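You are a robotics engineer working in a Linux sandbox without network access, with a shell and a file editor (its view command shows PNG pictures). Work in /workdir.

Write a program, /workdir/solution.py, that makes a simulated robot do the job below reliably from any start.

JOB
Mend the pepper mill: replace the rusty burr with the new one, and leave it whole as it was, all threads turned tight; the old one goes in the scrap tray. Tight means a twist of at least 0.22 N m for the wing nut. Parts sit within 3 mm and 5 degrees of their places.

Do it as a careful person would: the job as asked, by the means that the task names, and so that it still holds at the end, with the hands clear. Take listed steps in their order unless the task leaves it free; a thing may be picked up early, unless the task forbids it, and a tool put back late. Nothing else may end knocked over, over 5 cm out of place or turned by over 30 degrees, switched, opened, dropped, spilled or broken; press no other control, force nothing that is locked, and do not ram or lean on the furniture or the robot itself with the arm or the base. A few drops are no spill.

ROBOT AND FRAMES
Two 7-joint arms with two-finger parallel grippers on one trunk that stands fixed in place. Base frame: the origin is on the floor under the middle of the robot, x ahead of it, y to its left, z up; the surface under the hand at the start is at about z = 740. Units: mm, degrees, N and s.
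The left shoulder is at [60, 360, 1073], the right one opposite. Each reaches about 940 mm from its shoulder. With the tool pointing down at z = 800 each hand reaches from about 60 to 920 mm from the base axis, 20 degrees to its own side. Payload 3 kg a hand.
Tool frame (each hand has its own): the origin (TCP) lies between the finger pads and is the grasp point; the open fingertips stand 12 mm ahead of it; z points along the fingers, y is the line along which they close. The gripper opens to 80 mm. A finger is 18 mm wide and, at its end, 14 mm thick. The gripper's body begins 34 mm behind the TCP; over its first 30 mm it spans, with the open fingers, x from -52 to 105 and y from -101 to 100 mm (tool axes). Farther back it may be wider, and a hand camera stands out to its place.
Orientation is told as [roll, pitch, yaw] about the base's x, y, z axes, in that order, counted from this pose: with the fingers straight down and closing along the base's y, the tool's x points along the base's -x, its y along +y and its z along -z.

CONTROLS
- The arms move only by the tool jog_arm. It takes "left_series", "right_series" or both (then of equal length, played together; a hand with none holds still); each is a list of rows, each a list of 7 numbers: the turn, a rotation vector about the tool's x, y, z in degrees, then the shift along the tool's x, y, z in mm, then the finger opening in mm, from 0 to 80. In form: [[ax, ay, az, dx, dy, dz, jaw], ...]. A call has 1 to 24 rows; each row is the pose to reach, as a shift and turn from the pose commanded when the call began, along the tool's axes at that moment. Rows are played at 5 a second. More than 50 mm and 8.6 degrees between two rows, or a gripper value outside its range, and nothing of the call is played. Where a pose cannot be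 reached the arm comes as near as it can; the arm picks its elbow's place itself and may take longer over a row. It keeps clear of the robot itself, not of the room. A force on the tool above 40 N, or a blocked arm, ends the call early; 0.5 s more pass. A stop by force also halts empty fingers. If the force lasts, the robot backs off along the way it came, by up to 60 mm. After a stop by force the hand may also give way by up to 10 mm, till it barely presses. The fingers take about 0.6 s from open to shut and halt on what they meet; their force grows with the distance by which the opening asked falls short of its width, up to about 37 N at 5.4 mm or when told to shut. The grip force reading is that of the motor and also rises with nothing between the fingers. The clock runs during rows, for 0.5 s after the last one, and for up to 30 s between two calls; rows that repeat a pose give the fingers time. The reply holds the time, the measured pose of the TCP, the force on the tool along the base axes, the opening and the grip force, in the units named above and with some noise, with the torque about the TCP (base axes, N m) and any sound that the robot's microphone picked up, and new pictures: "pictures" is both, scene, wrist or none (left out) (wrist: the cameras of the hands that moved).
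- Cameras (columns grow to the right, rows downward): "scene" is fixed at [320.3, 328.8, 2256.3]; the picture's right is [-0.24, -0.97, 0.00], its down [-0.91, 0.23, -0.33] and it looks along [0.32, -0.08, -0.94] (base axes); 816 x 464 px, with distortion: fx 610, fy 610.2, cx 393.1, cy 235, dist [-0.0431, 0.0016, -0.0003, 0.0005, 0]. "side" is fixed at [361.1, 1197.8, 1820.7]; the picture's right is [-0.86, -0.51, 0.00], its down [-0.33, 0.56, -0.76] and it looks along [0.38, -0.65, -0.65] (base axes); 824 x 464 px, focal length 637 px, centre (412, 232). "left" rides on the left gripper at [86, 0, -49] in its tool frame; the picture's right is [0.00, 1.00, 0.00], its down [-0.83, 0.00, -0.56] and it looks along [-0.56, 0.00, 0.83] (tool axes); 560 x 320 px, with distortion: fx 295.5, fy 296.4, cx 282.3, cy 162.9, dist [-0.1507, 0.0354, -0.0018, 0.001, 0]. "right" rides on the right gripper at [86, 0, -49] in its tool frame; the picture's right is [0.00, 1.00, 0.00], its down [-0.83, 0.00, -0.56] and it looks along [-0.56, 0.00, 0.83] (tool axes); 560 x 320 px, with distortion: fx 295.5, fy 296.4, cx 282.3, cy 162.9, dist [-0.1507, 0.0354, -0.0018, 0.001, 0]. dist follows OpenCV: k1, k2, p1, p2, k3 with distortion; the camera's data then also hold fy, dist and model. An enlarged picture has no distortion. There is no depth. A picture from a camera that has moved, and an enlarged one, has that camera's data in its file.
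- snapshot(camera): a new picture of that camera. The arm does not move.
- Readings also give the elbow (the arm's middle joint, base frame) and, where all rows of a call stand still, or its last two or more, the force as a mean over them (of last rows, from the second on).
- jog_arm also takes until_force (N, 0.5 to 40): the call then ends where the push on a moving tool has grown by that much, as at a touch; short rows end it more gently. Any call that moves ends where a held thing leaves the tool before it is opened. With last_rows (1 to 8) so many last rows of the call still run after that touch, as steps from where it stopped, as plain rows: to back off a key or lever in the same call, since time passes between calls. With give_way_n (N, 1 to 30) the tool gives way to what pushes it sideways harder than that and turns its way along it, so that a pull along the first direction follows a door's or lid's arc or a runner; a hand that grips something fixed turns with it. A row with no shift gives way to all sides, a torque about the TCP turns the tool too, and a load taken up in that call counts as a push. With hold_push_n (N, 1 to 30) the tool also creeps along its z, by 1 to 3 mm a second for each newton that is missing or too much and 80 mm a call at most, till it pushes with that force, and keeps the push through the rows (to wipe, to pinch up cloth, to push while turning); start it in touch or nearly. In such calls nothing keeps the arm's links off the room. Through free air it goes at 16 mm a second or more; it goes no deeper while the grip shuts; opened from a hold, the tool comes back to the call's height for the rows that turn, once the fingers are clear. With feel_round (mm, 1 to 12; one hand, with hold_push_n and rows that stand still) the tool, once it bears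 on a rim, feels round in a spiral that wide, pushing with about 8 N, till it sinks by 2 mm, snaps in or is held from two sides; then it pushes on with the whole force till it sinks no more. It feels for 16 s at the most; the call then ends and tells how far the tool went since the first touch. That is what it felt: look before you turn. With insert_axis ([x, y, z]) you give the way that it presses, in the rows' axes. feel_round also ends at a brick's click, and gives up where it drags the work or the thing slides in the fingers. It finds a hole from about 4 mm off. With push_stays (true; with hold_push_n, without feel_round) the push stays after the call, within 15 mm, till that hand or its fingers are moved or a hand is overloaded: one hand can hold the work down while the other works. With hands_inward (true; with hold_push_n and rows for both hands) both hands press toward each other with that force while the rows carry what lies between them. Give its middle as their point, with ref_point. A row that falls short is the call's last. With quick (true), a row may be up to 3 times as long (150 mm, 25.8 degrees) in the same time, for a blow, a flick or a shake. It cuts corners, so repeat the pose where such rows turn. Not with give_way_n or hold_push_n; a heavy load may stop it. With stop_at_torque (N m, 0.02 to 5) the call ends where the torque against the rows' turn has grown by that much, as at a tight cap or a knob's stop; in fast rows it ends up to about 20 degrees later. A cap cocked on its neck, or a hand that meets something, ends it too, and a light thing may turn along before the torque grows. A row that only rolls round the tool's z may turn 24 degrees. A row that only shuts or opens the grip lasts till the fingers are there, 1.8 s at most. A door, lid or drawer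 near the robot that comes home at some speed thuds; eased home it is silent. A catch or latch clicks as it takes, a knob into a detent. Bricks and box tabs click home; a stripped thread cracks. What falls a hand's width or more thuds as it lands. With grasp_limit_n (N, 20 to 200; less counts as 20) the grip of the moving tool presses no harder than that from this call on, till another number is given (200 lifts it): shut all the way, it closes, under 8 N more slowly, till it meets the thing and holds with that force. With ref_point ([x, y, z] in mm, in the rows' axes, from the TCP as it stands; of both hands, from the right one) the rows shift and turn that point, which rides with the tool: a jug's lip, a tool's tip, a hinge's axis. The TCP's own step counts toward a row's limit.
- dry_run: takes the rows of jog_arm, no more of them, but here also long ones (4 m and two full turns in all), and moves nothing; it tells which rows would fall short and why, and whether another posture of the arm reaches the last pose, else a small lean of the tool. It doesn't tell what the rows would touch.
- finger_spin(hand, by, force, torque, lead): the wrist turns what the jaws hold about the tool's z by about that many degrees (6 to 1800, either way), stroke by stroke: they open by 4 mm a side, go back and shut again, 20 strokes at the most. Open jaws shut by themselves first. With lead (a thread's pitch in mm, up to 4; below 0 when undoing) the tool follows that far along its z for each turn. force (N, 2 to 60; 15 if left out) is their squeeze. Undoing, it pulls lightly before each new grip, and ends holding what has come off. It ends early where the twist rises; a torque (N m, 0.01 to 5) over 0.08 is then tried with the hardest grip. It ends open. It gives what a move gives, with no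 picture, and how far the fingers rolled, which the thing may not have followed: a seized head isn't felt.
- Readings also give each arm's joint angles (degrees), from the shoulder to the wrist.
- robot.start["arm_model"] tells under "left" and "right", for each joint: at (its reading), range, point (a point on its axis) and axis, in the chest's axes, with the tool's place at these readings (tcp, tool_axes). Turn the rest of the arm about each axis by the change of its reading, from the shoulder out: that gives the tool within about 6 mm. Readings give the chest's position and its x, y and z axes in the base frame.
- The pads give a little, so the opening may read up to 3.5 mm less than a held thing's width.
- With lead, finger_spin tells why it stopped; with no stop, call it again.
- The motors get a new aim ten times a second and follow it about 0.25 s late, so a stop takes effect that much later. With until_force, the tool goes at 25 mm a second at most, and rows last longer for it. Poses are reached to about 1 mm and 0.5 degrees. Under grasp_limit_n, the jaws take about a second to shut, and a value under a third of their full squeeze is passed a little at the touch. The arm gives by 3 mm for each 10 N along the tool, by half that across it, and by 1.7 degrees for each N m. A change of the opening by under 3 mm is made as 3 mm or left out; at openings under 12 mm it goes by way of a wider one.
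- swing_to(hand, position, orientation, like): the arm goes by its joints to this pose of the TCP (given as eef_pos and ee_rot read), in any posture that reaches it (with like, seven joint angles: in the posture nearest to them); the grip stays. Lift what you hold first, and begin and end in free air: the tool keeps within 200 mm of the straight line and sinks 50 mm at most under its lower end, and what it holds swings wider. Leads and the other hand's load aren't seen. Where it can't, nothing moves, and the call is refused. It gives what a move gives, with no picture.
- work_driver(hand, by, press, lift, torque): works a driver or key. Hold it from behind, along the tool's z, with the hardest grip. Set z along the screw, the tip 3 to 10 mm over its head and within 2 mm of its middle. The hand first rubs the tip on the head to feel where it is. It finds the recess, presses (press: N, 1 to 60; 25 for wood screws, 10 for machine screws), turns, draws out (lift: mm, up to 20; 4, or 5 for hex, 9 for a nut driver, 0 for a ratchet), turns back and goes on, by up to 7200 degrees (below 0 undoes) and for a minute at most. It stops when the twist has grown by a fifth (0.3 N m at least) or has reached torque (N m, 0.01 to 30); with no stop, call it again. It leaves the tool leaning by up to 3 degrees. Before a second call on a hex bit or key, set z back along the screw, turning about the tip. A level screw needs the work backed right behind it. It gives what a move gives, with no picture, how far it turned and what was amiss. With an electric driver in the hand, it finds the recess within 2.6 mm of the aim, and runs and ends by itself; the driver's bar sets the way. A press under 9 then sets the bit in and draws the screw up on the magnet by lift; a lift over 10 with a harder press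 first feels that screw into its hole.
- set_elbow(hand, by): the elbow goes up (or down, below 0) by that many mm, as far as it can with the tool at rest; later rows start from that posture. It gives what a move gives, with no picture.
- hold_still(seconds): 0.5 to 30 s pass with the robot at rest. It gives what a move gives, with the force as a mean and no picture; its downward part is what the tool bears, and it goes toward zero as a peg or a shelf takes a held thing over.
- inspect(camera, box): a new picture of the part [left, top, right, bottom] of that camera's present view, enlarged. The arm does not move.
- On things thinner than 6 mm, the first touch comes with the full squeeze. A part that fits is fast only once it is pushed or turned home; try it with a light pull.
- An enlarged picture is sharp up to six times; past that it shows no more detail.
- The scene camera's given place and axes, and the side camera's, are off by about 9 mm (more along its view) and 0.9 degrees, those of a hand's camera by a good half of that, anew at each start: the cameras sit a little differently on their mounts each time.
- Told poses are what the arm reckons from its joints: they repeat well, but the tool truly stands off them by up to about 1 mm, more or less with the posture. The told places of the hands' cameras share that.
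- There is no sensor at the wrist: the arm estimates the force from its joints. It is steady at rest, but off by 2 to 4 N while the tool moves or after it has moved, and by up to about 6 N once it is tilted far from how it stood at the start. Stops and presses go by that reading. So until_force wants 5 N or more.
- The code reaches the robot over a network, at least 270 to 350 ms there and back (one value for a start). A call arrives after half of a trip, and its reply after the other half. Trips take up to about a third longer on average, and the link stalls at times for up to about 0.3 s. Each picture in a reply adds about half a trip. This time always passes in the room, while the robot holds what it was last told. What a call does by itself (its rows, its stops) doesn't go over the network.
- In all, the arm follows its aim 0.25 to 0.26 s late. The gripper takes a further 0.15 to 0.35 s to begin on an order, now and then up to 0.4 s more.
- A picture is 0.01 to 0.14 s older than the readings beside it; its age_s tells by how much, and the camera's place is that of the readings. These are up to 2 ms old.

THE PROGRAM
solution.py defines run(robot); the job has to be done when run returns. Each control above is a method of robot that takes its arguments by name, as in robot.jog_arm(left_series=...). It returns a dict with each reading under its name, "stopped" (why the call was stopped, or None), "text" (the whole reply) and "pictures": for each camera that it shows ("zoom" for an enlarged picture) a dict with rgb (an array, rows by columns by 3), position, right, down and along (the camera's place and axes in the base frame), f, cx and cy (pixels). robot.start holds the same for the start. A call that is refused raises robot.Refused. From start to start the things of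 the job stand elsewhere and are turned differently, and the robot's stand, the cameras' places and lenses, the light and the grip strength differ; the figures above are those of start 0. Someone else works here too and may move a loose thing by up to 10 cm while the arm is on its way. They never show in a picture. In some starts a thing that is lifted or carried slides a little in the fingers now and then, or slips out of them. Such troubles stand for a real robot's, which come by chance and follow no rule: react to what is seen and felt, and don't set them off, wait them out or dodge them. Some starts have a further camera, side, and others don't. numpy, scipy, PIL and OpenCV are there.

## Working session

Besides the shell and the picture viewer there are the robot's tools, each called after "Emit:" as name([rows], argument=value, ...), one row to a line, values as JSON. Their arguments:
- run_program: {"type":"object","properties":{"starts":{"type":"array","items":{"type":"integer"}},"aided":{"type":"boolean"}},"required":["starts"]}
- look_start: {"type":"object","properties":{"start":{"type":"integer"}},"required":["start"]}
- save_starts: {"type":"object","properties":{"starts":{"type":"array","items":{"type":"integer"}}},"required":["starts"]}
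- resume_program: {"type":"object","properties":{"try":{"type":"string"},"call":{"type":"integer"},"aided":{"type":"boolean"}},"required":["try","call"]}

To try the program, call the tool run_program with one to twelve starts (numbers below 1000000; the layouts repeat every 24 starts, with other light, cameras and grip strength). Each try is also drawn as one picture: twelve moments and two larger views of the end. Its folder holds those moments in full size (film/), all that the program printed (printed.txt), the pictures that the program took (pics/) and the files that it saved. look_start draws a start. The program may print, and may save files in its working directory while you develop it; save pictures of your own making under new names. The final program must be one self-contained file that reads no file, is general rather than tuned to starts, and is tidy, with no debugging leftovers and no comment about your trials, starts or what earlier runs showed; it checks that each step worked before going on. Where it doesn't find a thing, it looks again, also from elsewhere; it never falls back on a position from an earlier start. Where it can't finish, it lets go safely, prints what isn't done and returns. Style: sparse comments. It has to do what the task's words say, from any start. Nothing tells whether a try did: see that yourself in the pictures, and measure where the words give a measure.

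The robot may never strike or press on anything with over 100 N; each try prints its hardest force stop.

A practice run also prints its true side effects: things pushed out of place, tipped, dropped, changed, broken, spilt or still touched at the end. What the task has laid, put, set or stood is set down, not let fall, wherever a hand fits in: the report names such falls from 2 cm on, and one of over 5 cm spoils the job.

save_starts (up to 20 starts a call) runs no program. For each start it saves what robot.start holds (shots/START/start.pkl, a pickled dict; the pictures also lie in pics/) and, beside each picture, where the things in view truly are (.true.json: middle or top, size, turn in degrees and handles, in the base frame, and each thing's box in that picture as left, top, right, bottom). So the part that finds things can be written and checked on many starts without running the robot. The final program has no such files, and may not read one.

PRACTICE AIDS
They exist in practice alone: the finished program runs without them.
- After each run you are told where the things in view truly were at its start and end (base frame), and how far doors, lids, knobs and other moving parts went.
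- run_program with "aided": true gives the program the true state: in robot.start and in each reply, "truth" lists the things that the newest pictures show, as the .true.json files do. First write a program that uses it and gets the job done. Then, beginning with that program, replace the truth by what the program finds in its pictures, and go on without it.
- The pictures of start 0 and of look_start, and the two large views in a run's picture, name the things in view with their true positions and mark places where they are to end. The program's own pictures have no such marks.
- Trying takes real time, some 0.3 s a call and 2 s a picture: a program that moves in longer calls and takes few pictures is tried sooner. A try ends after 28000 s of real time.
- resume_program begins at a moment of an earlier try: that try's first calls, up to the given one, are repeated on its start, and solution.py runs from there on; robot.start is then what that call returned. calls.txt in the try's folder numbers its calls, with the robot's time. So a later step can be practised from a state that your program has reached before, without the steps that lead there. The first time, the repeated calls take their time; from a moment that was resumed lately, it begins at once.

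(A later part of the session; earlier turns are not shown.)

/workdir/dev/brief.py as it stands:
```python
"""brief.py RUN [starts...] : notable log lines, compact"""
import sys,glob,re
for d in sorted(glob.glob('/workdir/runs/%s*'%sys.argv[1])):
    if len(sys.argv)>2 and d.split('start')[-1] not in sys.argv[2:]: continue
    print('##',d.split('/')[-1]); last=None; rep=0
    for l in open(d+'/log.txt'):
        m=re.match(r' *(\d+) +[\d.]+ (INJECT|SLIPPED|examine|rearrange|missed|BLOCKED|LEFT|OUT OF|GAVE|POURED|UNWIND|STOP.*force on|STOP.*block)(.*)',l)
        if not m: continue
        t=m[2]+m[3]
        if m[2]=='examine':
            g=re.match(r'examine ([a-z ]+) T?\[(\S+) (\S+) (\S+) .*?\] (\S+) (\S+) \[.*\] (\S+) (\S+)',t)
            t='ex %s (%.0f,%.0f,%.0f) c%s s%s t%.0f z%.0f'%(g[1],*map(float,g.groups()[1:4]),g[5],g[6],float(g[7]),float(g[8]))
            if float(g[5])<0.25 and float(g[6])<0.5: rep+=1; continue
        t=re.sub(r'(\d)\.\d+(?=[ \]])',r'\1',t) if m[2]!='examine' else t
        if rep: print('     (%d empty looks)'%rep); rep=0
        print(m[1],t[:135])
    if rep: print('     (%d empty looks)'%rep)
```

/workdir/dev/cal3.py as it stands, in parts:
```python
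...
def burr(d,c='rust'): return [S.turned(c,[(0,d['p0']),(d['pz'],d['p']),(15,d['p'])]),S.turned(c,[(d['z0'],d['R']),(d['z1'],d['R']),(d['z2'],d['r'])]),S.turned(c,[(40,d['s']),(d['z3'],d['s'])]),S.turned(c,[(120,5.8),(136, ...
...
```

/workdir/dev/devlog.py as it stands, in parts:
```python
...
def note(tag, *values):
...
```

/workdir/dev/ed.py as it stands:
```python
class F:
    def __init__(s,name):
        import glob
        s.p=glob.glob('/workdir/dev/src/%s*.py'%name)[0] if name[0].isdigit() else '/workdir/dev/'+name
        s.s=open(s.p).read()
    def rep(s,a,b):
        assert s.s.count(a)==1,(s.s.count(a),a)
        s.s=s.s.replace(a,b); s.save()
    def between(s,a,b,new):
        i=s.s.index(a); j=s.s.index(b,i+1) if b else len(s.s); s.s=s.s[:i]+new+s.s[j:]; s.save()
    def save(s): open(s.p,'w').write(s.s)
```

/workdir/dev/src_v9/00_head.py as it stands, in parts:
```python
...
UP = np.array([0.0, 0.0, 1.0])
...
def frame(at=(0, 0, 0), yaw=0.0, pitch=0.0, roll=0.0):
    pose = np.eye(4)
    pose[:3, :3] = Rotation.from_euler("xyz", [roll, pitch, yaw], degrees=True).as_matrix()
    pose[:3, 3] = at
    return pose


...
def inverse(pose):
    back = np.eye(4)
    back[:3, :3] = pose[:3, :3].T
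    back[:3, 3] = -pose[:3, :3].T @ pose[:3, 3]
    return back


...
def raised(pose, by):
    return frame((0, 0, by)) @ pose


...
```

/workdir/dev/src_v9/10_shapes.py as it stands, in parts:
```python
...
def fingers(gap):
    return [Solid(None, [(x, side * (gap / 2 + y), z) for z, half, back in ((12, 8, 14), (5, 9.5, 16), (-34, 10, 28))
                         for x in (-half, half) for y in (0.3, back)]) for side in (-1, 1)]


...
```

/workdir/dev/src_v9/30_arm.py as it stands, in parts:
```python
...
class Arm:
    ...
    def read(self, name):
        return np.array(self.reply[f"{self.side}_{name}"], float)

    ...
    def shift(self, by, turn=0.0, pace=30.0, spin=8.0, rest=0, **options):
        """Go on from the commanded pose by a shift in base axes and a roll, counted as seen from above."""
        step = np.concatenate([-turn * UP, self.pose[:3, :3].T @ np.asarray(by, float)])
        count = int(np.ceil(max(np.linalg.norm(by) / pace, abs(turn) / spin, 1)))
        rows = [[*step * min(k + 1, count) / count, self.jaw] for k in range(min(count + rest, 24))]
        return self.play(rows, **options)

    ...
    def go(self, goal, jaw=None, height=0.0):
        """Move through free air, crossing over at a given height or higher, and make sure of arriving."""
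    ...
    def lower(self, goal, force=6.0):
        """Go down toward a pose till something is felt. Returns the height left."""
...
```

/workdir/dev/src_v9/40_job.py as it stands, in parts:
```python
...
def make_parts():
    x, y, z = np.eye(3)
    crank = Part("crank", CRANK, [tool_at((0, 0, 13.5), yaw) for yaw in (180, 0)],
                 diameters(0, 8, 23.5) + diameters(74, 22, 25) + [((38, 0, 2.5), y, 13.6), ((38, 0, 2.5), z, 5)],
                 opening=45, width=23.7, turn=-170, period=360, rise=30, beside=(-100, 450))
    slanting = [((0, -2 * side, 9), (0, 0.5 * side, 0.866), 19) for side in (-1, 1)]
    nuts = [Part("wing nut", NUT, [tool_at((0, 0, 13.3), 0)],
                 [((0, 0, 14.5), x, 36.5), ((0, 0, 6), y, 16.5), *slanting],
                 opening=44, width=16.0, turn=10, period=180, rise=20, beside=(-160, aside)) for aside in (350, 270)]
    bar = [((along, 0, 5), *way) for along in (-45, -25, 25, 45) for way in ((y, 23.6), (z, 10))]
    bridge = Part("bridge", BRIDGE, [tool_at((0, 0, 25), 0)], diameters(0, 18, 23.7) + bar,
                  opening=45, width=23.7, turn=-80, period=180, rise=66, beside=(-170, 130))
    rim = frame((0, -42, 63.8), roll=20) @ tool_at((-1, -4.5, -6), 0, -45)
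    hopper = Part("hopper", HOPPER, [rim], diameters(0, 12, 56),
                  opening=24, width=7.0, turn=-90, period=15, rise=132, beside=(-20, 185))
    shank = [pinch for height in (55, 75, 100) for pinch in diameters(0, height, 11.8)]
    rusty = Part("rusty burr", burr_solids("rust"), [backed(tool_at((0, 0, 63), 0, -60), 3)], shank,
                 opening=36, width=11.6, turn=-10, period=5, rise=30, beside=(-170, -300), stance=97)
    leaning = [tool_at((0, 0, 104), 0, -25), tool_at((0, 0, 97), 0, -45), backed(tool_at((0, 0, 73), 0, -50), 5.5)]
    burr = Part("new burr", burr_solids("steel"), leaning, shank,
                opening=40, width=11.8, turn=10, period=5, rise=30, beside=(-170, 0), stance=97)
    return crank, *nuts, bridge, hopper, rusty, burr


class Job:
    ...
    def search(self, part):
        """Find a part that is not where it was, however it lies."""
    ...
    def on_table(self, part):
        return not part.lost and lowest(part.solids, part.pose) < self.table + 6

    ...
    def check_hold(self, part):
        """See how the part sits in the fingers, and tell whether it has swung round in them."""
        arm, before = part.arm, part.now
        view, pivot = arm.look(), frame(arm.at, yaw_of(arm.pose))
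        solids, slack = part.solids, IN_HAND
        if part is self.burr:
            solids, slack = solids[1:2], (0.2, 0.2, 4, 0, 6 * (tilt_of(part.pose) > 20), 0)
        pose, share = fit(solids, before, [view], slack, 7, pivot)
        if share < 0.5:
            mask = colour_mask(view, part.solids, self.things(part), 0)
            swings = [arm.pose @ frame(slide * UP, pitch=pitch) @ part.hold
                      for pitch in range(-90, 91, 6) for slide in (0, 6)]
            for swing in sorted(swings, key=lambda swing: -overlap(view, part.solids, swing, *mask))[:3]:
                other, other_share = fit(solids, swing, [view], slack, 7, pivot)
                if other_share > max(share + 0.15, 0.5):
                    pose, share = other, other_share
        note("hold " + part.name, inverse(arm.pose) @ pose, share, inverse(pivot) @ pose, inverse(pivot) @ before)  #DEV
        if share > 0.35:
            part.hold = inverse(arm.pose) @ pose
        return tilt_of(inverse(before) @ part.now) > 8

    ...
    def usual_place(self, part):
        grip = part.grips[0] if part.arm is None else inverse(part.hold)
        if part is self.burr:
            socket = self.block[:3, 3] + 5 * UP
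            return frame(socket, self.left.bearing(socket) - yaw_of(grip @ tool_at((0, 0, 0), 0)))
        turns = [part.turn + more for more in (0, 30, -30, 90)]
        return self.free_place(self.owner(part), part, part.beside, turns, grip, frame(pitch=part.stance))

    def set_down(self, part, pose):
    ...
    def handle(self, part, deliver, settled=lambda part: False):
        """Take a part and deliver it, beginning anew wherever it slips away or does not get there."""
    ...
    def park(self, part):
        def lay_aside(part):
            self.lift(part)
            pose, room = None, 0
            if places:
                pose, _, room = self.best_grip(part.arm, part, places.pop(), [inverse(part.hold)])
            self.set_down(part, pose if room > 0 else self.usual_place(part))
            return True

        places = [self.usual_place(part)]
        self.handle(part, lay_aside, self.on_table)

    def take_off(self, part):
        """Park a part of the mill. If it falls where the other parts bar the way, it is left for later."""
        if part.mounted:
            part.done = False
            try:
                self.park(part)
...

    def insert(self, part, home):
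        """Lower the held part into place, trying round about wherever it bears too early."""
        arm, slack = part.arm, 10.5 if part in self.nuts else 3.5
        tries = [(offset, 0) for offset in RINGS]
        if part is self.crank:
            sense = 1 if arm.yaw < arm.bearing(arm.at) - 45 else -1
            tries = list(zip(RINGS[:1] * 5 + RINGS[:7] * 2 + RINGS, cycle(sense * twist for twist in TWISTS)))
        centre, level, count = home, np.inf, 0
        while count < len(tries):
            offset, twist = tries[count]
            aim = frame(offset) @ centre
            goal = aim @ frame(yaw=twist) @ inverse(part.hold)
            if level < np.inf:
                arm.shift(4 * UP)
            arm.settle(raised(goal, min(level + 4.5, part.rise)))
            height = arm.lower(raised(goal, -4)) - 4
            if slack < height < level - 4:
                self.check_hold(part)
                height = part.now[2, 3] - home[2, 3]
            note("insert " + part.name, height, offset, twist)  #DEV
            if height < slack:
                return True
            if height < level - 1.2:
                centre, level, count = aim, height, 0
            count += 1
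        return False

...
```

```bash
cd /workdir; python dev/brief.py 056 2 13 15 17 | cut -c1-200 | head -190
```

```text
## 056_start13
150 INJECT bridge 
152 SLIPPED bridge [753 154 936 | 0 -0 -89]
     (1 empty looks)
167 ex bridge (612,193,740) c0.84 s0.99 t2 z739
179 INJECT hopper 
183 SLIPPED hopper [798 120 886 | -0 -0 -89]
191 ex hopper (800,119,809) c0.82 s0.86 t1 z808
226 INJECT rusty burr 
228 SLIPPED rusty burr [778 23 912 | 0 12 -3]
239 ex rusty burr (790,-20,763) c0.76 s0.95 t97 z741
239 rearrange rusty burr T[789 -20 763 | -46 79 27] right T[775 -73 762 | 2 -4 75] 11 T[0 -0 -0 | 0 -4 0]
243 rearrange rusty burr T[786 -24 761 | -53 80 21] right T[772 -77 755 | 2 -0 75] 11 T[0 -0 0 | 0 0 0]
252 INJECT rusty burr 
254 SLIPPED rusty burr T[786 -24 846 | -51 80 23]
263 ex rusty burr (788,-20,763) c0.75 s0.95 t97 z741
263 rearrange rusty burr T[787 -20 762 | -82 28 -10] right T[774 -73 762 | -1 0 75] 11 T[0 0 -0 | 0 0 0]
267 rearrange rusty burr T[785 -24 760 | -83 28 -11] right T[771 -77 755 | -1 0 75] 11 T[0 0 0 | 0 0 0]
279 INJECT rusty burr 
281 SLIPPED rusty burr T[751 -41 849 | -83 28 -6]
290 ex rusty burr (756,-47,758) c0.77 s0.91 t81 z741
325 ex rusty burr (886,-212,766) c0.71 s0.87 t98 z742
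526 BLOCKED new burr <run_path>.Blocked: something lies where the new burr was to go
722 BLOCKED new burr <run_path>.Blocked: something lies where the new burr was to go
911 BLOCKED new burr <run_path>.Blocked: something lies where the new burr was to go
1099 BLOCKED new burr <run_path>.Blocked: something lies where the new burr was to go
1155 SLIPPED bridge [612 193 766 | -0 0 -55]
1164 ex bridge (611,193,740) c0.83 s0.99 t1 z739
1172 missed bridge 0 T[610 191 765 | 0 -0 -55] T[610 191 766 | 0 0 -55]
1183 ex bridge (598,285,740) c0.83 s0.96 t0 z740
## 056_start15
42 INJECT crank 
44 SLIPPED crank [694 465 845 | 0 -0 16]
54 ex crank (669,444,752) c0.79 s0.92 t83 z741
155 INJECT bridge 
157 SLIPPED bridge [800 120 924 | 0 0 -89]
164 ex bridge (801,122,872) c0.82 s0.78 t0 z872
217 INJECT rusty burr 
219 SLIPPED rusty burr [731 -196 925 | 0 40 3]
228 ex rusty burr (770,-197,767) c0.74 s0.92 t98 z743
228 rearrange rusty burr T[770 -197 765 | -75 -56 81] right T[824 -194 763 | -2 0 3] 11 T[-0 -0 0 | 0 -4 0]
257 ex rusty burr (638,-246,762) c0.75 s0.93 t98 z738
266 INJECT rusty burr 
268 SLIPPED rusty burr T[638 -242 778 | -31 -81 130]
277 ex rusty burr (641,-246,763) c0.75 s0.92 t98 z738
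308 INJECT new burr 
501 BLOCKED new burr <run_path>.Blocked: something lies where the new burr was to go
692 BLOCKED new burr <run_path>.Blocked: something lies where the new burr was to go
875 BLOCKED new burr <run_path>.Blocked: something lies where the new burr was to go
1381 rearrange crank [669 443 752 | 83 0 28] left T[744 459 756 | 0 -24 118] 25 T[-0 0 0 | -0 56 -0]
1408 ex crank (735,586,740) c0.79 s0.95 t0 z740
## 056_start17
88 INJECT wing nut 
90 SLIPPED wing nut [789 200 932 | 0 -0 81]
     (1 empty looks)
106 ex wing nut (851,386,742) c0.76 s0.90 t1 z742
143 INJECT wing nut 
145 SLIPPED wing nut [659 346 838 | 0 0 21]
155 ex wing nut (660,347,741) c0.72 s0.89 t0 z741
187 ex hopper (798,120,812) c0.83 s0.82 t1 z811
194 INJECT hopper 
196 SLIPPED hopper [775 229 936 | -0 1 -83]
205 ex hopper (808,357,806) c0.88 s0.98 t180 z742
216 INJECT rusty burr 
220 INJECT rusty burr 
222 SLIPPED rusty burr [763 -253 926 | 1 65 87]
231 ex rusty burr (769,-257,776) c0.73 s0.74 t90 z758
278 rearrange hopper T[808 356 806 | 0 -0 -75] left T[808 356 794 | -0 -52 55] 56 T[0 -0 -0 | -0 60 -0]
293 STOP stopped in row 1 (left hand): the arm was blocked (hand on something outside); the commanded pose is now the measured one
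313 ex hopper (807,358,810) c0.87 s0.96 t172 z741
313 rearrange hopper T[807 357 811 | 7 -1 -53] left T[809 362 803 | 11 -55 -102] 56 T[-0 -0 -0 | 0 60 0]
323 UNWIND T[679 360 1083 | -0 0 -0] [-121  -80   69   95   78  109  -40]
340 STOP stopped in row 17 (left hand): the force on the tool passed its limit at 40 N (the readings are from after the stop); the commande
359 ex hopper (809,355,811) c0.87 s0.96 t173 z742
359 rearrange hopper T[808 355 811 | 1 -7 24] left T[810 360 799 | 8 -51 -102] 56 T[-0 0 0 | -0 60 -0]
380 STOP stopped in row 5 (left hand): the arm was blocked; the commanded pose is now the measured one
389 ex hopper (708,419,769) c0.90 s0.89 t70 z743
389 rearrange hopper [708 418 768 | -22 68 78] left T[740 477 794 | -1 23 80] 7 T[-1 -44 56 | 27 -41 -18]
419 ex hopper (758,305,743) c0.88 s0.90 t0 z743
430 ex hopper (758,305,744) c0.88 s0.89 t0 z743
430 rearrange wing nut [659 346 742 | 0 0 16] left T[659 346 755 | 0 0 16] 16 T[0 0 13 | 0 0 0]
460 ex wing nut (740,508,742) c0.71 s0.91 t1 z741
607 ex wing nut (855,391,742) c0.74 s0.89 t1 z742
607 rearrange wing nut [854 390 742 | 0 0 -64] left T[854 390 756 | 0 0 25] 36 T[0 0 0 | 0 0 0]
636 ex wing nut (639,469,741) c0.72 s0.91 t1 z741
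## 056_start2
42 INJECT crank 
44 SLIPPED crank [784 162 942 | -0 -0 -23]
52 ex crank (841,128,887) c0.41 s0.85 t127 z801
58 ex crank (841,128,888) c0.67 s0.87 t127 z802
58 rearrange crank T[841 128 887 | -16 -50 -165] left T[838 128 888 | 2 -12 -5] 23 T[-0 -0 -0 | 0 60 0]
85 ex crank (721,509,754) c0.77 s0.97 t93 z740
85 rearrange crank T[720 508 753 | 87 0 -77] left T[729 586 759 | -0 -24 -167] 25 T[0 -0 0 | 0 60 0]
116 ex crank (674,582,741) c0.83 s0.92 t1 z741
173 INJECT wing nut 
176 INJECT wing nut 
178 SLIPPED wing nut [795 186 930 | 0 0 84]
185 ex wing nut (799,179,889) c0.70 s0.88 t0 z889
196 INJECT wing nut 
198 SLIPPED wing nut [799 178 907 | 0 0 85]
205 ex wing nut (799,179,890) c0.70 s0.88 t1 z890
217 INJECT wing nut 
219 SLIPPED wing nut [600 412 1048 | 0 12 22]
246 LEFT FOR LATER wing nut 
377 POURED T[694 414 830 | -44 73 -148]
486 POURED T[695 416 829 | -43 73 -148]
527 OUT OF REACH <run_path>.OutOfReach: the wing nut is not to be found
527 GAVE UP Traceback (most recent call last):
```

```bash
cd /workdir; grep -v "truth" runs/056_start13/log.txt | awk '$1>=325 && $1<=545' | cut -c1-220 | head -70; grep "truth" runs/056_start13/log.txt | awk '$1>=325 && $1<=545' | grep -v rusty | grep burr | cut -c1-200 | head -20
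```

```text
 325  839.5 examine rusty burr T[886.4 -211.8 766.0 | -81.9 -4.4 -85.7] 0.71 0.87 [ 832.  -215.9  759.1] 98.04 741.74
 325  839.5 ===== 8 put in the new burr
 325  839.5 grip new burr [670.2 63.6 745.0 | 0.0 0.0 -13.9] 30.00
 328  855.0 sighted block [669.7 62.6 740.0 | 0.0 0.0 71.0] 0.93
 334  866.0 clasp new burr 11.80 T[669.6 62.8 849.1 | 0.1 -24.8 -14.3] T[669.7 62.6 849.0 | 0.0 -25.0 -14.0]
 335  867.7 mount new burr [800.0 119.5 794.0 | 0.0 0.0 -9.7] 12.86
 335  867.7 way new burr [669.  63. 915.] [695.  74. 945.] [ 774.  108. 1035.] [ 783.  112. 1005.] [800. 119. 945.]
 338  873.9 hold new burr T[47.9 -0.1 102.9 | -0.0 24.9 0.0] 0.29 [-0.5 0.3 -113.5 | -0.1 -0.3 180.0] [-0.5 0.2 -104.2 | -0.1 -0.3 180.0]
 344  883.9 hold new burr T[44.9 -0.0 96.3 | 0.0 25.0 0.1] 0.11 [-0.5 0.2 -106.3 | -0.1 -0.3 179.9] [-0.5 0.2 -104.0 | -0.1 -0.3 179.9]
 344  883.9 insert new burr 12.57 [0. 0. 0.] 0
 350  892.7 insert new burr 12.77 [1.2 0.6 0. ] 0
 356  901.2 insert new burr 12.67 [0.1 1.3 0. ] 0
 360  907.4 insert new burr 12.47 [-1.1  0.7  0. ] 0
 366  916.0 insert new burr 12.67 [-1.2 -0.6  0. ] 0
 372  924.5 insert new burr 12.77 [-0.1 -1.3  0. ] 0
 378  932.8 insert new burr 12.87 [ 1.1 -0.7  0. ] 0
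 384  941.6 insert new burr 12.97 [1.6 2.2 0. ] 0
 390  950.4 insert new burr 12.97 [0.  2.7 0. ] 0
 396  959.0 insert new burr 12.97 [-1.6  2.2  0. ] 0
 402  967.6 insert new burr 12.97 [-2.6  0.8  0. ] 0
 408  976.2 insert new burr 13.07 [-2.6 -0.8  0. ] 0
 414  984.8 insert new burr 13.27 [-1.6 -2.2  0. ] 0
 420  993.7 insert new burr 13.87 [-0.  -2.7  0. ] 0
 426 1002.5 insert new burr 13.37 [ 1.6 -2.2  0. ] 0
 432 1011.2 insert new burr 13.37 [ 2.6 -0.8  0. ] 0
 438 1020.0 insert new burr 13.57 [2.6 0.8 0. ] 0
 444 1028.6 insert new burr 13.57 [0.4 4.2 0. ] 0
 450 1037.5 insert new burr 13.57 [-1.4  4.   0. ] 0
 456 1046.3 insert new burr 13.67 [-3.   2.9  0. ] 0
 462 1054.8 insert new burr 13.57 [-4.   1.4  0. ] 0
 467 1062.2 insert new burr 13.47 [-4.2 -0.5  0. ] 0
 473 1070.6 insert new burr 14.17 [-3.5 -2.3  0. ] 0
 477 1076.9 insert new burr 13.77 [-2.2 -3.6  0. ] 0
 482 1084.2 insert new burr 14.37 [-0.4 -4.2  0. ] 0
 488 1092.5 insert new burr 14.37 [ 1.4 -4.   0. ] 0
 494 1100.9 insert new burr 14.57 [ 3.  -2.9  0. ] 0
 500 1109.5 insert new burr 14.47 [ 4.  -1.4  0. ] 0
 506 1118.1 insert new burr 14.67 [4.2 0.5 0. ] 0
 512 1126.3 insert new burr 14.77 [3.5 2.3 0. ] 0
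 518 1134.8 insert new burr 14.27 [2.2 3.6 0. ] 0
 519 1136.4 way new burr [802. 124. 945.] [793. 120. 945.] [785. 116. 945.] [776. 112. 945.] [767. 108. 945.] [758. 104. 945.] [749. 100. 945.] [740.  96. 945.] [732.  91. 945.] [723.  87. 945.] [714.  83. 945.] [705.  7
 523 1145.9 hold new burr T[46.7 -0.1 100.3 | 0.0 25.0 0.0] 0.22 [-0.0 -0.1 -110.6 | 0.1 -0.0 -180.0] [-0.0 -0.1 -103.9 | 0.1 -0.0 -180.0]
 526 1150.9 set down new burr 15.40
 526 1150.9 BLOCKED new burr <run_path>.Blocked: something lies where the new burr was to go
 528 1154.4 mount new burr [800.0 119.5 794.0 | 0.0 0.0 -9.7] 12.86
 528 1154.4 way new burr [669.  62. 920.] [ 774.  108. 1035.] [ 783.  112. 1005.] [800. 119. 945.]
 531 1160.5 hold new burr T[48.3 0.1 104.0 | 0.1 24.9 -0.1] 0.25 [0.1 0.3 -114.7 | -0.3 -0.0 180.0] [0.0 0.3 -103.9 | -0.3 -0.0 180.0]
 537 1170.5 hold new burr T[45.5 0.0 97.6 | 0.0 25.0 -0.0] 0.20 [0.0 0.1 -107.6 | -0.1 -0.0 180.0] [0.0 0.2 -104.0 | -0.1 -0.0 180.0]
 537 1170.5 insert new burr 14.27 [0. 0. 0.] 0
 543 1179.9 insert new burr 14.57 [1.2 0.6 0. ] 0
 338  873.9       truth burr (801.0, 119.0, 881.0) -111.00 1 (813.0, 950.0)
 344  883.9       truth burr (800.0, 120.0, 861.0) -111.00 0 (793.0, 929.0)
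 523 1145.9       truth burr (670.0, 63.0, 838.0) -129.00 1 (769.0, 906.0)
 531 1160.5       truth burr (800.0, 119.0, 879.0) -112.00 1 (811.0, 948.0)
 537 1170.5       truth burr (800.0, 119.0, 861.0) -112.00 0 (793.0, 929.0)
```

```bash
cd /workdir; grep -v "truth" runs/056_start15/log.txt | awk '$1>=295 && $1<=520' | cut -c1-220 | head -20; grep "truth" runs/056_start15/log.txt | awk '$1>=295 && $1<=1100' | grep -v rusty | grep burr | cut -c1-200 | head -20;  grep -v "truth" runs/056_start15/log.txt | awk '$1>=860 && $1<=1100' | grep -v "insert" | cut -c1-220 | head -20
```

```text
 297  723.4 sighted rusty burr T[884.3 -193.1 767.7 | 0.5 -83.9 178.6] 0.99 T[883.6 -192.7 765.4 | 1.5 -86.7 178.9]
 297  723.4 ===== 8 put in the new burr
 297  723.4 grip new burr [638.7 38.8 745.0 | 0.0 0.0 -20.2] 30.00
 301  737.9 sighted block [638.1 37.9 740.0 | 0.0 0.0 -5.4] 0.88
 307  748.4 clasp new burr 11.60 T[638.6 38.2 849.1 | -0.1 -25.0 -20.3] T[638.1 37.9 849.0 | 0.0 -25.0 -20.4]
 308  749.8 INJECT new burr 
 310  753.5 mount new burr [800.8 120.5 794.4 | 0.0 0.0 -9.7] 12.86
 310  753.5 way new burr [639.  38. 915.] [ 768.  104. 1035.] [ 779.  109. 1035.] [801. 120. 945.]
 313  759.9 hold new burr T[46.8 -0.1 101.0 | 0.1 24.9 0.0] 0.13 [0.1 0.1 -111.3 | -0.1 0.1 180.0] [0.1 0.0 -103.6 | -0.1 0.1 180.0]
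 317  766.7 hold new burr T[45.8 -0.1 98.2 | 0.1 25.0 0.0] 0.18 [0.2 0.1 -108.4 | -0.1 0.1 180.0] [0.2 0.2 -104.0 | -0.1 0.1 180.0]
 317  766.7 insert new burr 17.22 [0. 0. 0.] 0
 323  775.5 insert new burr 17.32 [1.2 0.6 0. ] 0
 329  783.8 insert new burr 17.32 [0.1 1.3 0. ] 0
 335  792.0 insert new burr 17.32 [-1.1  0.7  0. ] 0
 341  800.2 insert new burr 17.62 [-1.2 -0.6  0. ] 0
 347  808.5 insert new burr 17.32 [-0.1 -1.3  0. ] 0
 353  816.9 insert new burr 17.42 [ 1.1 -0.7  0. ] 0
 359  825.3 insert new burr 17.82 [1.6 2.2 0. ] 0
 365  833.6 insert new burr 17.92 [0.  2.7 0. ] 0
 371  841.8 insert new burr 17.82 [-1.6  2.2  0. ] 0
 313  759.9       truth burr (799.0, 121.0, 877.0) -85.00 0 (809.0, 945.0)
 317  766.7       truth burr (800.0, 120.0, 861.0) -85.00 0 (793.0, 929.0)
 499 1019.1       truth burr (636.0, 37.0, 833.0) -109.00 1 (765.0, 902.0)
 506 1031.6       truth burr (799.0, 120.0, 876.0) -89.00 0 (808.0, 944.0)
 512 1041.2       truth burr (799.0, 120.0, 861.0) -89.00 0 (793.0, 929.0)
 690 1288.4       truth burr (637.0, 37.0, 832.0) -108.00 1 (763.0, 900.0)
 697 1300.9       truth burr (799.0, 119.0, 875.0) -89.00 1 (806.0, 943.0)
 702 1308.7       truth burr (799.0, 120.0, 861.0) -89.00 0 (793.0, 929.0)
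 873 1546.3       truth burr (636.0, 37.0, 831.0) -108.00 2 (763.0, 900.0)
 880 1558.5       truth burr (798.0, 119.0, 876.0) -89.00 2 (807.0, 945.0)
 886 1567.2       truth burr (798.0, 121.0, 876.0) -89.00 2 (808.0, 945.0)
 893 1578.1       truth burr (800.0, 120.0, 861.0) -89.00 1 (793.0, 930.0)
1075 1830.3       truth burr (636.0, 38.0, 839.0) -110.00 1 (771.0, 908.0)
1083 1843.4       truth burr (636.0, 37.0, 813.0) -110.00 0 (745.0, 881.0)
1093 1861.8       truth burr (799.0, 120.0, 895.0) -101.00 0 (827.0, 963.0)
 870 1540.2 way new burr [803. 124. 950.] [ 781.  113. 1005.] [ 770.  107. 1005.] [638.  38. 915.]
 873 1546.3 hold new burr T[44.9 -0.0 96.1 | 0.0 25.0 0.1] 0.04 [0.5 -0.3 -106.1 | 0.2 0.2 180.0] [0.5 -0.3 -104.1 | 0.2 0.2 180.0]
 875 1549.2 set down new burr 22.70
 875 1549.2 BLOCKED new burr <run_path>.Blocked: something lies where the new burr was to go
 877 1552.4 mount new burr [800.8 120.5 794.4 | 0.0 0.0 -9.7] 12.86
 877 1552.4 way new burr [638.  37. 926.] [ 768.  104. 1035.] [ 779.  109. 1035.] [801. 120. 945.]
 880 1558.5 hold new burr T[46.4 -0.0 99.8 | 0.0 25.0 -0.0] 0.14 [-0.1 0.9 -110.1 | -0.5 -0.0 179.8] [-0.1 0.9 -104.0 | -0.5 -0.0 179.8]
 886 1567.2 hold new burr T[48.4 -0.1 103.3 | 0.0 25.1 0.1] 0.21 [1.9 -0.4 -114.0 | 0.3 0.9 -180.0] [1.8 -0.5 -104.4 | 0.3 0.9 -180.0]
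 893 1578.1 hold new burr T[44.2 -0.0 95.2 | -0.1 24.7 0.1] 0.15 [-0.2 0.0 -104.9 | 0.1 -0.3 179.9] [-0.2 0.0 -104.1 | 0.1 -0.3 179.9]
1072 1824.8 way new burr [804. 125. 946.] [ 771.  108. 1006.] [638.  38. 915.]
1075 1830.3 hold new burr T[49.9 0.1 107.1 | 0.0 24.9 -0.0] 0.52 [-0.7 -0.3 -118.2 | 0.1 -0.4 -180.0] [-0.8 -0.5 -104.0 | 0.1 -0.4 -180.0]
1078 1836.5 set down new burr -0.58
1081 1840.9 grip new burr [638.4 37.3 745.0 | 0.0 0.0 -19.2] 30.00
1083 1843.4 sighted block [636.4 37.5 740.0 | 0.0 0.0 -5.0] 0.88
1089 1854.0 clasp new burr 11.70 T[636.7 36.8 849.4 | -0.1 -25.1 -18.7] T[636.8 36.9 849.0 | -0.0 -25.0 -18.8]
1090 1855.6 mount new burr [800.8 120.5 794.4 | 0.0 0.0 -9.7] 12.86
1090 1855.6 way new burr [637.  38. 915.] [ 768.  104. 1035.] [ 779.  109. 1035.] [801. 120. 945.]
1093 1861.8 hold new burr T[43.7 0.1 94.2 | -0.0 24.9 -0.1] 0.55 [-0.2 0.4 -103.8 | -0.3 -0.1 180.0] [-0.2 0.1 -104.2 | -0.3 -0.1 180.0]
```

```bash
cd /workdir; python - <<'E'
import glob,re,collections,numpy as np
tries=collections.defaultdict(list); holds=collections.defaultdict(list)
for d in sorted(glob.glob('runs/0[45]*')):
    if int(d[5:8])<42: continue
    try: L=open(d+'/log.txt').read().splitlines()
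    except: continue
    cur=None; hs=[]
    for l in L+['mount end']:
        m=re.search(r' insert ([a-z ]+) (-?[\d.]+)',l)
        if m: cur=m[1]; hs.append(float(m[2]))
        elif cur and ('mount ' in l or 'seated' in l or '=====' in l):
            tries[cur].append((len(hs),d[5:],hs[0],hs[-1])); cur=None; hs=[]
        m=re.search(r' hold ([a-z ]+) T?\[.*?\] ([\d.]+)',l)
        if m: holds[m[1]].append(float(m[2]))
for k,v in tries.items():
    print(k,len(v),sorted(collections.Counter(x[0] for x in v).items()),'final h',np.percentile([x[3] for x in v],[0,10,50,90,97]).round(1))
    print('   ',[x for x in v if x[0]>5][:14])
for k,v in holds.items(): print(k,len(v),np.percentile(v,[0,2,10,50]).round(2))
E
```

```text
new burr 120 [(1, 105), (2, 5), (3, 1), (4, 1), (31, 7), (32, 1)] final h [-1.8 -0.7  0.4  1.7 18.3]
    [(31, '056_start13', 12.57, 14.27), (31, '056_start13', 14.27, 16.27), (31, '056_start13', 15.77, 17.77), (31, '056_start13', 20.57, 22.17), (31, '056_start15', 17.22, 18.92), (31, '056_start15', 18.62, 20.12), (31, '056_start15', 19.62, 21.32), (32, '056_start15', 26.23, 12.42)]
hopper 112 [(1, 110), (2, 1), (5, 1)] final h [-1.9 -1.   0.2  1.4  1.8]
    []
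bridge 112 [(1, 102), (2, 2), (3, 6), (4, 2)] final h [-1.8 -0.6  0.7  1.4  2.4]
    []
wing nut 232 [(1, 222), (2, 1), (3, 3), (5, 4), (6, 1), (9, 1)] final h [5.9 6.6 7.7 8.5 9. ]
    [(9, '045_start71', 14.03, 10.35), (6, '052_start17', 12.11, 7.11)]
crank 84 [(1, 22), (2, 15), (3, 9), (4, 21), (5, 16), (57, 1)] final h [-1.5 -0.5  1.1  2.   2.6]
    [(57, '053_start22', 16.79, 10.12)]
crank 335 [0.56 0.72 0.79 0.88]
wing nut 478 [0.   0.44 0.62 0.94]
bridge 238 [0.73 0.87 0.91 0.97]
hopper 242 [0.46 0.54 0.6  0.76]
new burr 154 [0.   0.   0.14 0.65]
rusty burr 5 [0.33 0.35 0.43 0.87]
```

```bash
cd /workdir; python - <<'E'
import sys; sys.path.insert(0,'dev')
from ed import F
f=F('40')
f.rep('''    def insert(self, part, home):
''','''    def gauge(self, burr, home):
        """Touch the mill's plate with the burr's pin, to learn how far the burr has slid down in the fingers."""
        goal = frame((-12, 0, 15)) @ home @ inverse(burr.hold)
        burr.arm.go(raised(goal, burr.rise - 12))
        slide = burr.arm.lower(raised(goal, -12)) - 12
        note("gauge", slide)  #DEV
        burr.hold = burr.hold @ frame(-slide * UP)
        burr.arm.shift(6 * UP)

    def insert(self, part, home):
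''')
f.rep('''        centre, level, count = home, np.inf, 0
''','''        if part is self.burr:
            self.gauge(part, home)
        centre, level, count = home, np.inf, 0
''')
f.rep("opening=40, width=11.8, turn=10, period=5, rise=30,","opening=40, width=11.8, turn=10, period=5, rise=45,")
f.rep('''            self.set_down(part, pose if room > 0 else self.usual_place(part))
            return True

        places = [self.usual_place(part)]
        self.handle(part, lay_aside, self.on_table)
''','''            self.set_down(part, pose if room > 0 else self.usual_place(part))
            return True

        def settled(part):
            if not self.on_table(part):
                places[:] = [self.usual_place(part)]
            return self.on_table(part)

        places = [self.usual_place(part)]
        self.handle(part, lay_aside, settled)
''')
E
grep -n "crank" runs/053_start22/log.txt | awk '$2>480' | cut -c1-200 | head -90
```

```text
242: 522 1261.4 ===== 13 put on the crank
243: 522 1261.4 grip crank [667.8 551.5 739.4 | 0.0 0.0 28.0] 30.00
244: 525 1269.9 sighted crank [666.6 554.7 739.4 | 0.0 0.0 28.8] 0.98 [667.8 551.5 739.4 | 0.0 0.0 28.0]
245: 531 1281.5 clasp crank 23.70 T[666.9 554.6 752.3 | 0.4 0.1 -150.8] T[666.6 554.7 752.9 | 0.0 0.0 -151.2]
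246: 532 1283.2 mount crank [801.3 119.3 910.4 | 0.0 0.0 -30.3] 11.78
248: 534 1286.4 SLIPPED crank [667.1 554.9 866.9 | -0.5 -0.2 29.2]
249: 538 1296.8       truth crank (685.0, 556.0, 752.0) 42.00 90 (740.0, 765.0)
250: 544 1310.3 examine crank [645.6 545.0 750.0 | 89.9 -0.3 42.0] 0.76 0.93 [684.8 565.8 754.1] 89.92 737.96
251: 544 1310.3 grip crank [645.6 545.0 751.4 | 89.9 -0.3 42.0] -inf
252: 544 1310.3 rearrange crank [645.6 545.0 751.4 | 89.9 -0.3 42.0] left T[718.0 575.3 754.6 | 0.5 48.0 -47.6] 25 T[0.0 -0.0 -0.0 | 0.0 -36.0 -0.0]
253: 546 1317.9 place for crank [645.2 498.5 740.5 | 5.9 0.0 18.5]
254: 548 1323.7 sighted crank [645.3 545.8 751.0 | 88.6 -0.6 41.7] 0.77 [645.6 545.0 751.4 | 89.9 -0.3 42.0]
255: 554 1334.9 clasp crank 23.70 T[717.9 575.6 755.2 | 0.9 46.4 -47.8] T[717.7 575.6 755.1 | 0.9 46.7 -47.7]
258: 557 1343.5 SLIPPED crank [644.7 498.5 946.0 | 6.0 0.2 18.5]
259: 560 1350.5       truth crank (676.0, 497.0, 757.0) -27.00 0 (740.0, 774.0)
260: 566 1363.8 examine crank [642.5 516.5 738.6 | 0.6 -0.2 -26.8] 0.79 0.96 [674.8 498.4 754. ] 0.68 738.47
261: 566 1363.8 grip crank [642.5 516.5 739.4 | 0.0 0.0 -26.8] 30.00
262: 568 1371.7 sighted crank [640.8 517.2 739.4 | 0.0 0.0 -26.8] 0.89 [642.5 516.5 739.4 | 0.0 0.0 -26.8]
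263: 572 1380.2 clasp crank 23.70 T[641.0 517.3 752.9 | 0.0 0.0 -26.9] T[640.8 517.2 752.9 | 0.0 0.0 -26.8]
264: 573 1381.9 mount crank [801.3 119.3 910.4 | 0.0 0.0 -30.3] 11.78
265: 575 1387.8       truth crank (834.0, 99.0, 961.0) -30.00 0 (943.0, 978.0)
266: 575 1387.8 hold crank T[0.6 0.3 13.8 | -0.2 -1.1 0.0] 0.97 [0.6 -0.3 -13.8 | 0.3 -1.2 180.0] [1.0 -0.2 -13.4 | 0.0 -0.1 180.0]
267: 581 1397.0       truth crank (834.0, 98.0, 945.0) -30.00 2 (926.0, 963.0)
268: 581 1397.0 hold crank T[0.4 0.5 13.9 | -0.4 -1.2 0.0] 0.94 [0.7 -0.5 -13.9 | 0.4 0.0 180.0] [0.8 -0.4 -13.8 | 0.2 0.1 180.0]
269: 581 1397.0 insert crank 16.79 [0. 0. 0.] 0
270: 587 1406.4 insert crank 16.08 [0. 0. 0.] -10
271: 593 1415.5 insert crank 16.68 [0. 0. 0.] -20
272: 599 1425.2 insert crank 13.88 [0. 0. 0.] -30
273: 605 1434.5 insert crank 14.58 [0. 0. 0.] -10
274: 612 1445.3 insert crank 14.08 [0. 0. 0.] -20
275: 618 1454.5 insert crank 13.68 [0. 0. 0.] -30
278: 625 1465.1       truth crank (813.0, 81.0, 931.0) -71.00 12 (904.0, 958.0)
279: 625 1465.1 hold crank T[0.9 0.7 12.4 | -0.8 1.2 0.1] 0.76 [1.2 -0.6 -12.4 | 0.4 2.4 179.9] [0.6 -0.4 -13.9 | -0.0 0.0 180.0]
280: 625 1465.1 insert crank 11.06 [0. 0. 0.] -40
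281: 630 1472.9 insert crank 16.12 [0. 0. 0.] -10
282: 635 1479.8 insert crank 15.22 [0. 0. 0.] -20
283: 639 1485.5 insert crank 14.02 [0. 0. 0.] -30
284: 644 1493.2 insert crank 10.82 [0. 0. 0.] -40
285: 649 1500.3 insert crank 14.62 [0. 0. 0.] -50
286: 654 1508.2 insert crank 15.62 [1.2 0.6 0. ] -5
287: 659 1515.4 insert crank 15.32 [0.1 1.3 0. ] -15
288: 664 1522.6 insert crank 15.92 [-1.1  0.7  0. ] -25
289: 670 1531.6 insert crank 15.92 [-1.2 -0.6  0. ] -35
290: 676 1540.5 insert crank 11.82 [-0.1 -1.3  0. ] -45
291: 682 1549.3 insert crank 12.52 [ 1.1 -0.7  0. ] -55
292: 688 1559.4 insert crank 13.12 [0. 0. 0.] 0
293: 693 1566.8 insert crank 12.82 [1.2 0.6 0. ] -10
294: 699 1575.5 insert crank 13.22 [0.1 1.3 0. ] -20
295: 702 1580.2 insert crank 14.72 [-1.1  0.7  0. ] -30
296: 708 1589.4 insert crank 12.52 [-1.2 -0.6  0. ] -40
297: 714 1598.5 insert crank 11.82 [-0.1 -1.3  0. ] -50
298: 719 1606.7 insert crank 14.02 [ 1.1 -0.7  0. ] -5
299: 725 1615.5 insert crank 13.02 [0. 0. 0.] -15
300: 731 1624.3 insert crank 12.92 [1.2 0.6 0. ] -25
301: 737 1633.6 insert crank 12.92 [0.1 1.3 0. ] -35
302: 742 1641.1 insert crank 12.12 [-1.1  0.7  0. ] -45
303: 748 1650.6 insert crank 11.92 [-1.2 -0.6  0. ] -55
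304: 753 1659.0 insert crank 16.72 [-0.1 -1.3  0. ] 0
305: 759 1667.8 insert crank 12.82 [ 1.1 -0.7  0. ] -10
306: 763 1674.2 insert crank 12.72 [1.6 2.2 0. ] -20
307: 769 1683.1 insert crank 12.72 [0.  2.7 0. ] -30
308: 775 1692.1 insert crank 12.42 [-1.6  2.2  0. ] -40
309: 780 1699.3 insert crank 16.32 [-2.6  0.8  0. ] -50
310: 785 1707.2 insert crank 17.62 [-2.6 -0.8  0. ] -5
311: 790 1714.5 insert crank 15.72 [-1.6 -2.2  0. ] -15
312: 793 1719.0 insert crank 14.82 [-0.  -2.7  0. ] -25
313: 798 1726.8 insert crank 12.62 [ 1.6 -2.2  0. ] -35
314: 804 1735.8 insert crank 10.52 [ 2.6 -0.8  0. ] -45
315: 809 1742.5 insert crank 16.22 [2.6 0.8 0. ] -55
316: 814 1750.7 insert crank 19.02 [0.4 4.2 0. ] 0
317: 819 1757.7 insert crank 17.42 [-1.4  4.   0. ] -10
318: 824 1764.8 insert crank 17.22 [-3.   2.9  0. ] -20
319: 829 1771.9 insert crank 16.92 [-4.   1.4  0. ] -30
320: 834 1778.9 insert crank 14.42 [-4.2 -0.5  0. ] -40
321: 840 1787.6 insert crank 12.62 [-3.5 -2.3  0. ] -50
322: 845 1795.6 insert crank 14.02 [-2.2 -3.6  0. ] -5
323: 851 1804.6 insert crank 12.52 [-0.4 -4.2  0. ] -15
324: 857 1813.6 insert crank 11.52 [ 1.4 -4.   0. ] -25
325: 862 1821.3 insert crank 11.12 [ 3.  -2.9  0. ] -35
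326: 868 1830.3 insert crank 11.12 [ 4.  -1.4  0. ] -45
327: 874 1839.0 insert crank 12.12 [4.2 0.5 0. ] -55
328: 880 1849.6 insert crank 10.92 [3.5 2.3 0. ] 0
329: 886 1858.8 insert crank 10.12 [2.2 3.6 0. ] -10
332: 889 1865.5       truth crank (663.0, 568.0, 1053.0) 49.00 51 (1004.0, 1102.0)
333: 889 1865.5 place for crank [734.5 587.1 739.4 | 0.0 0.0 -152.0]
334: 892 1874.8       truth crank (708.0, 556.0, 779.0) -127.00 34 (737.0, 821.0)
335: 892 1874.8 hold crank T[0.6 0.1 5.3 | -0.9 1.7 0.1] 0.56 [0.6 -0.0 -5.3 | -0.0 0.8 179.9] [0.7 -0.0 -12.4 | -0.1 0.3 179.9]
336: 895 1880.4 set down crank 6.95
337: 898 1884.9 grip crank [734.4 586.7 739.4 | 0.0 0.0 -152.5] 30.00
338: 901 1896.0       truth crank (711.0, 553.0, 757.0) -126.00 0 (740.0, 774.0)
```

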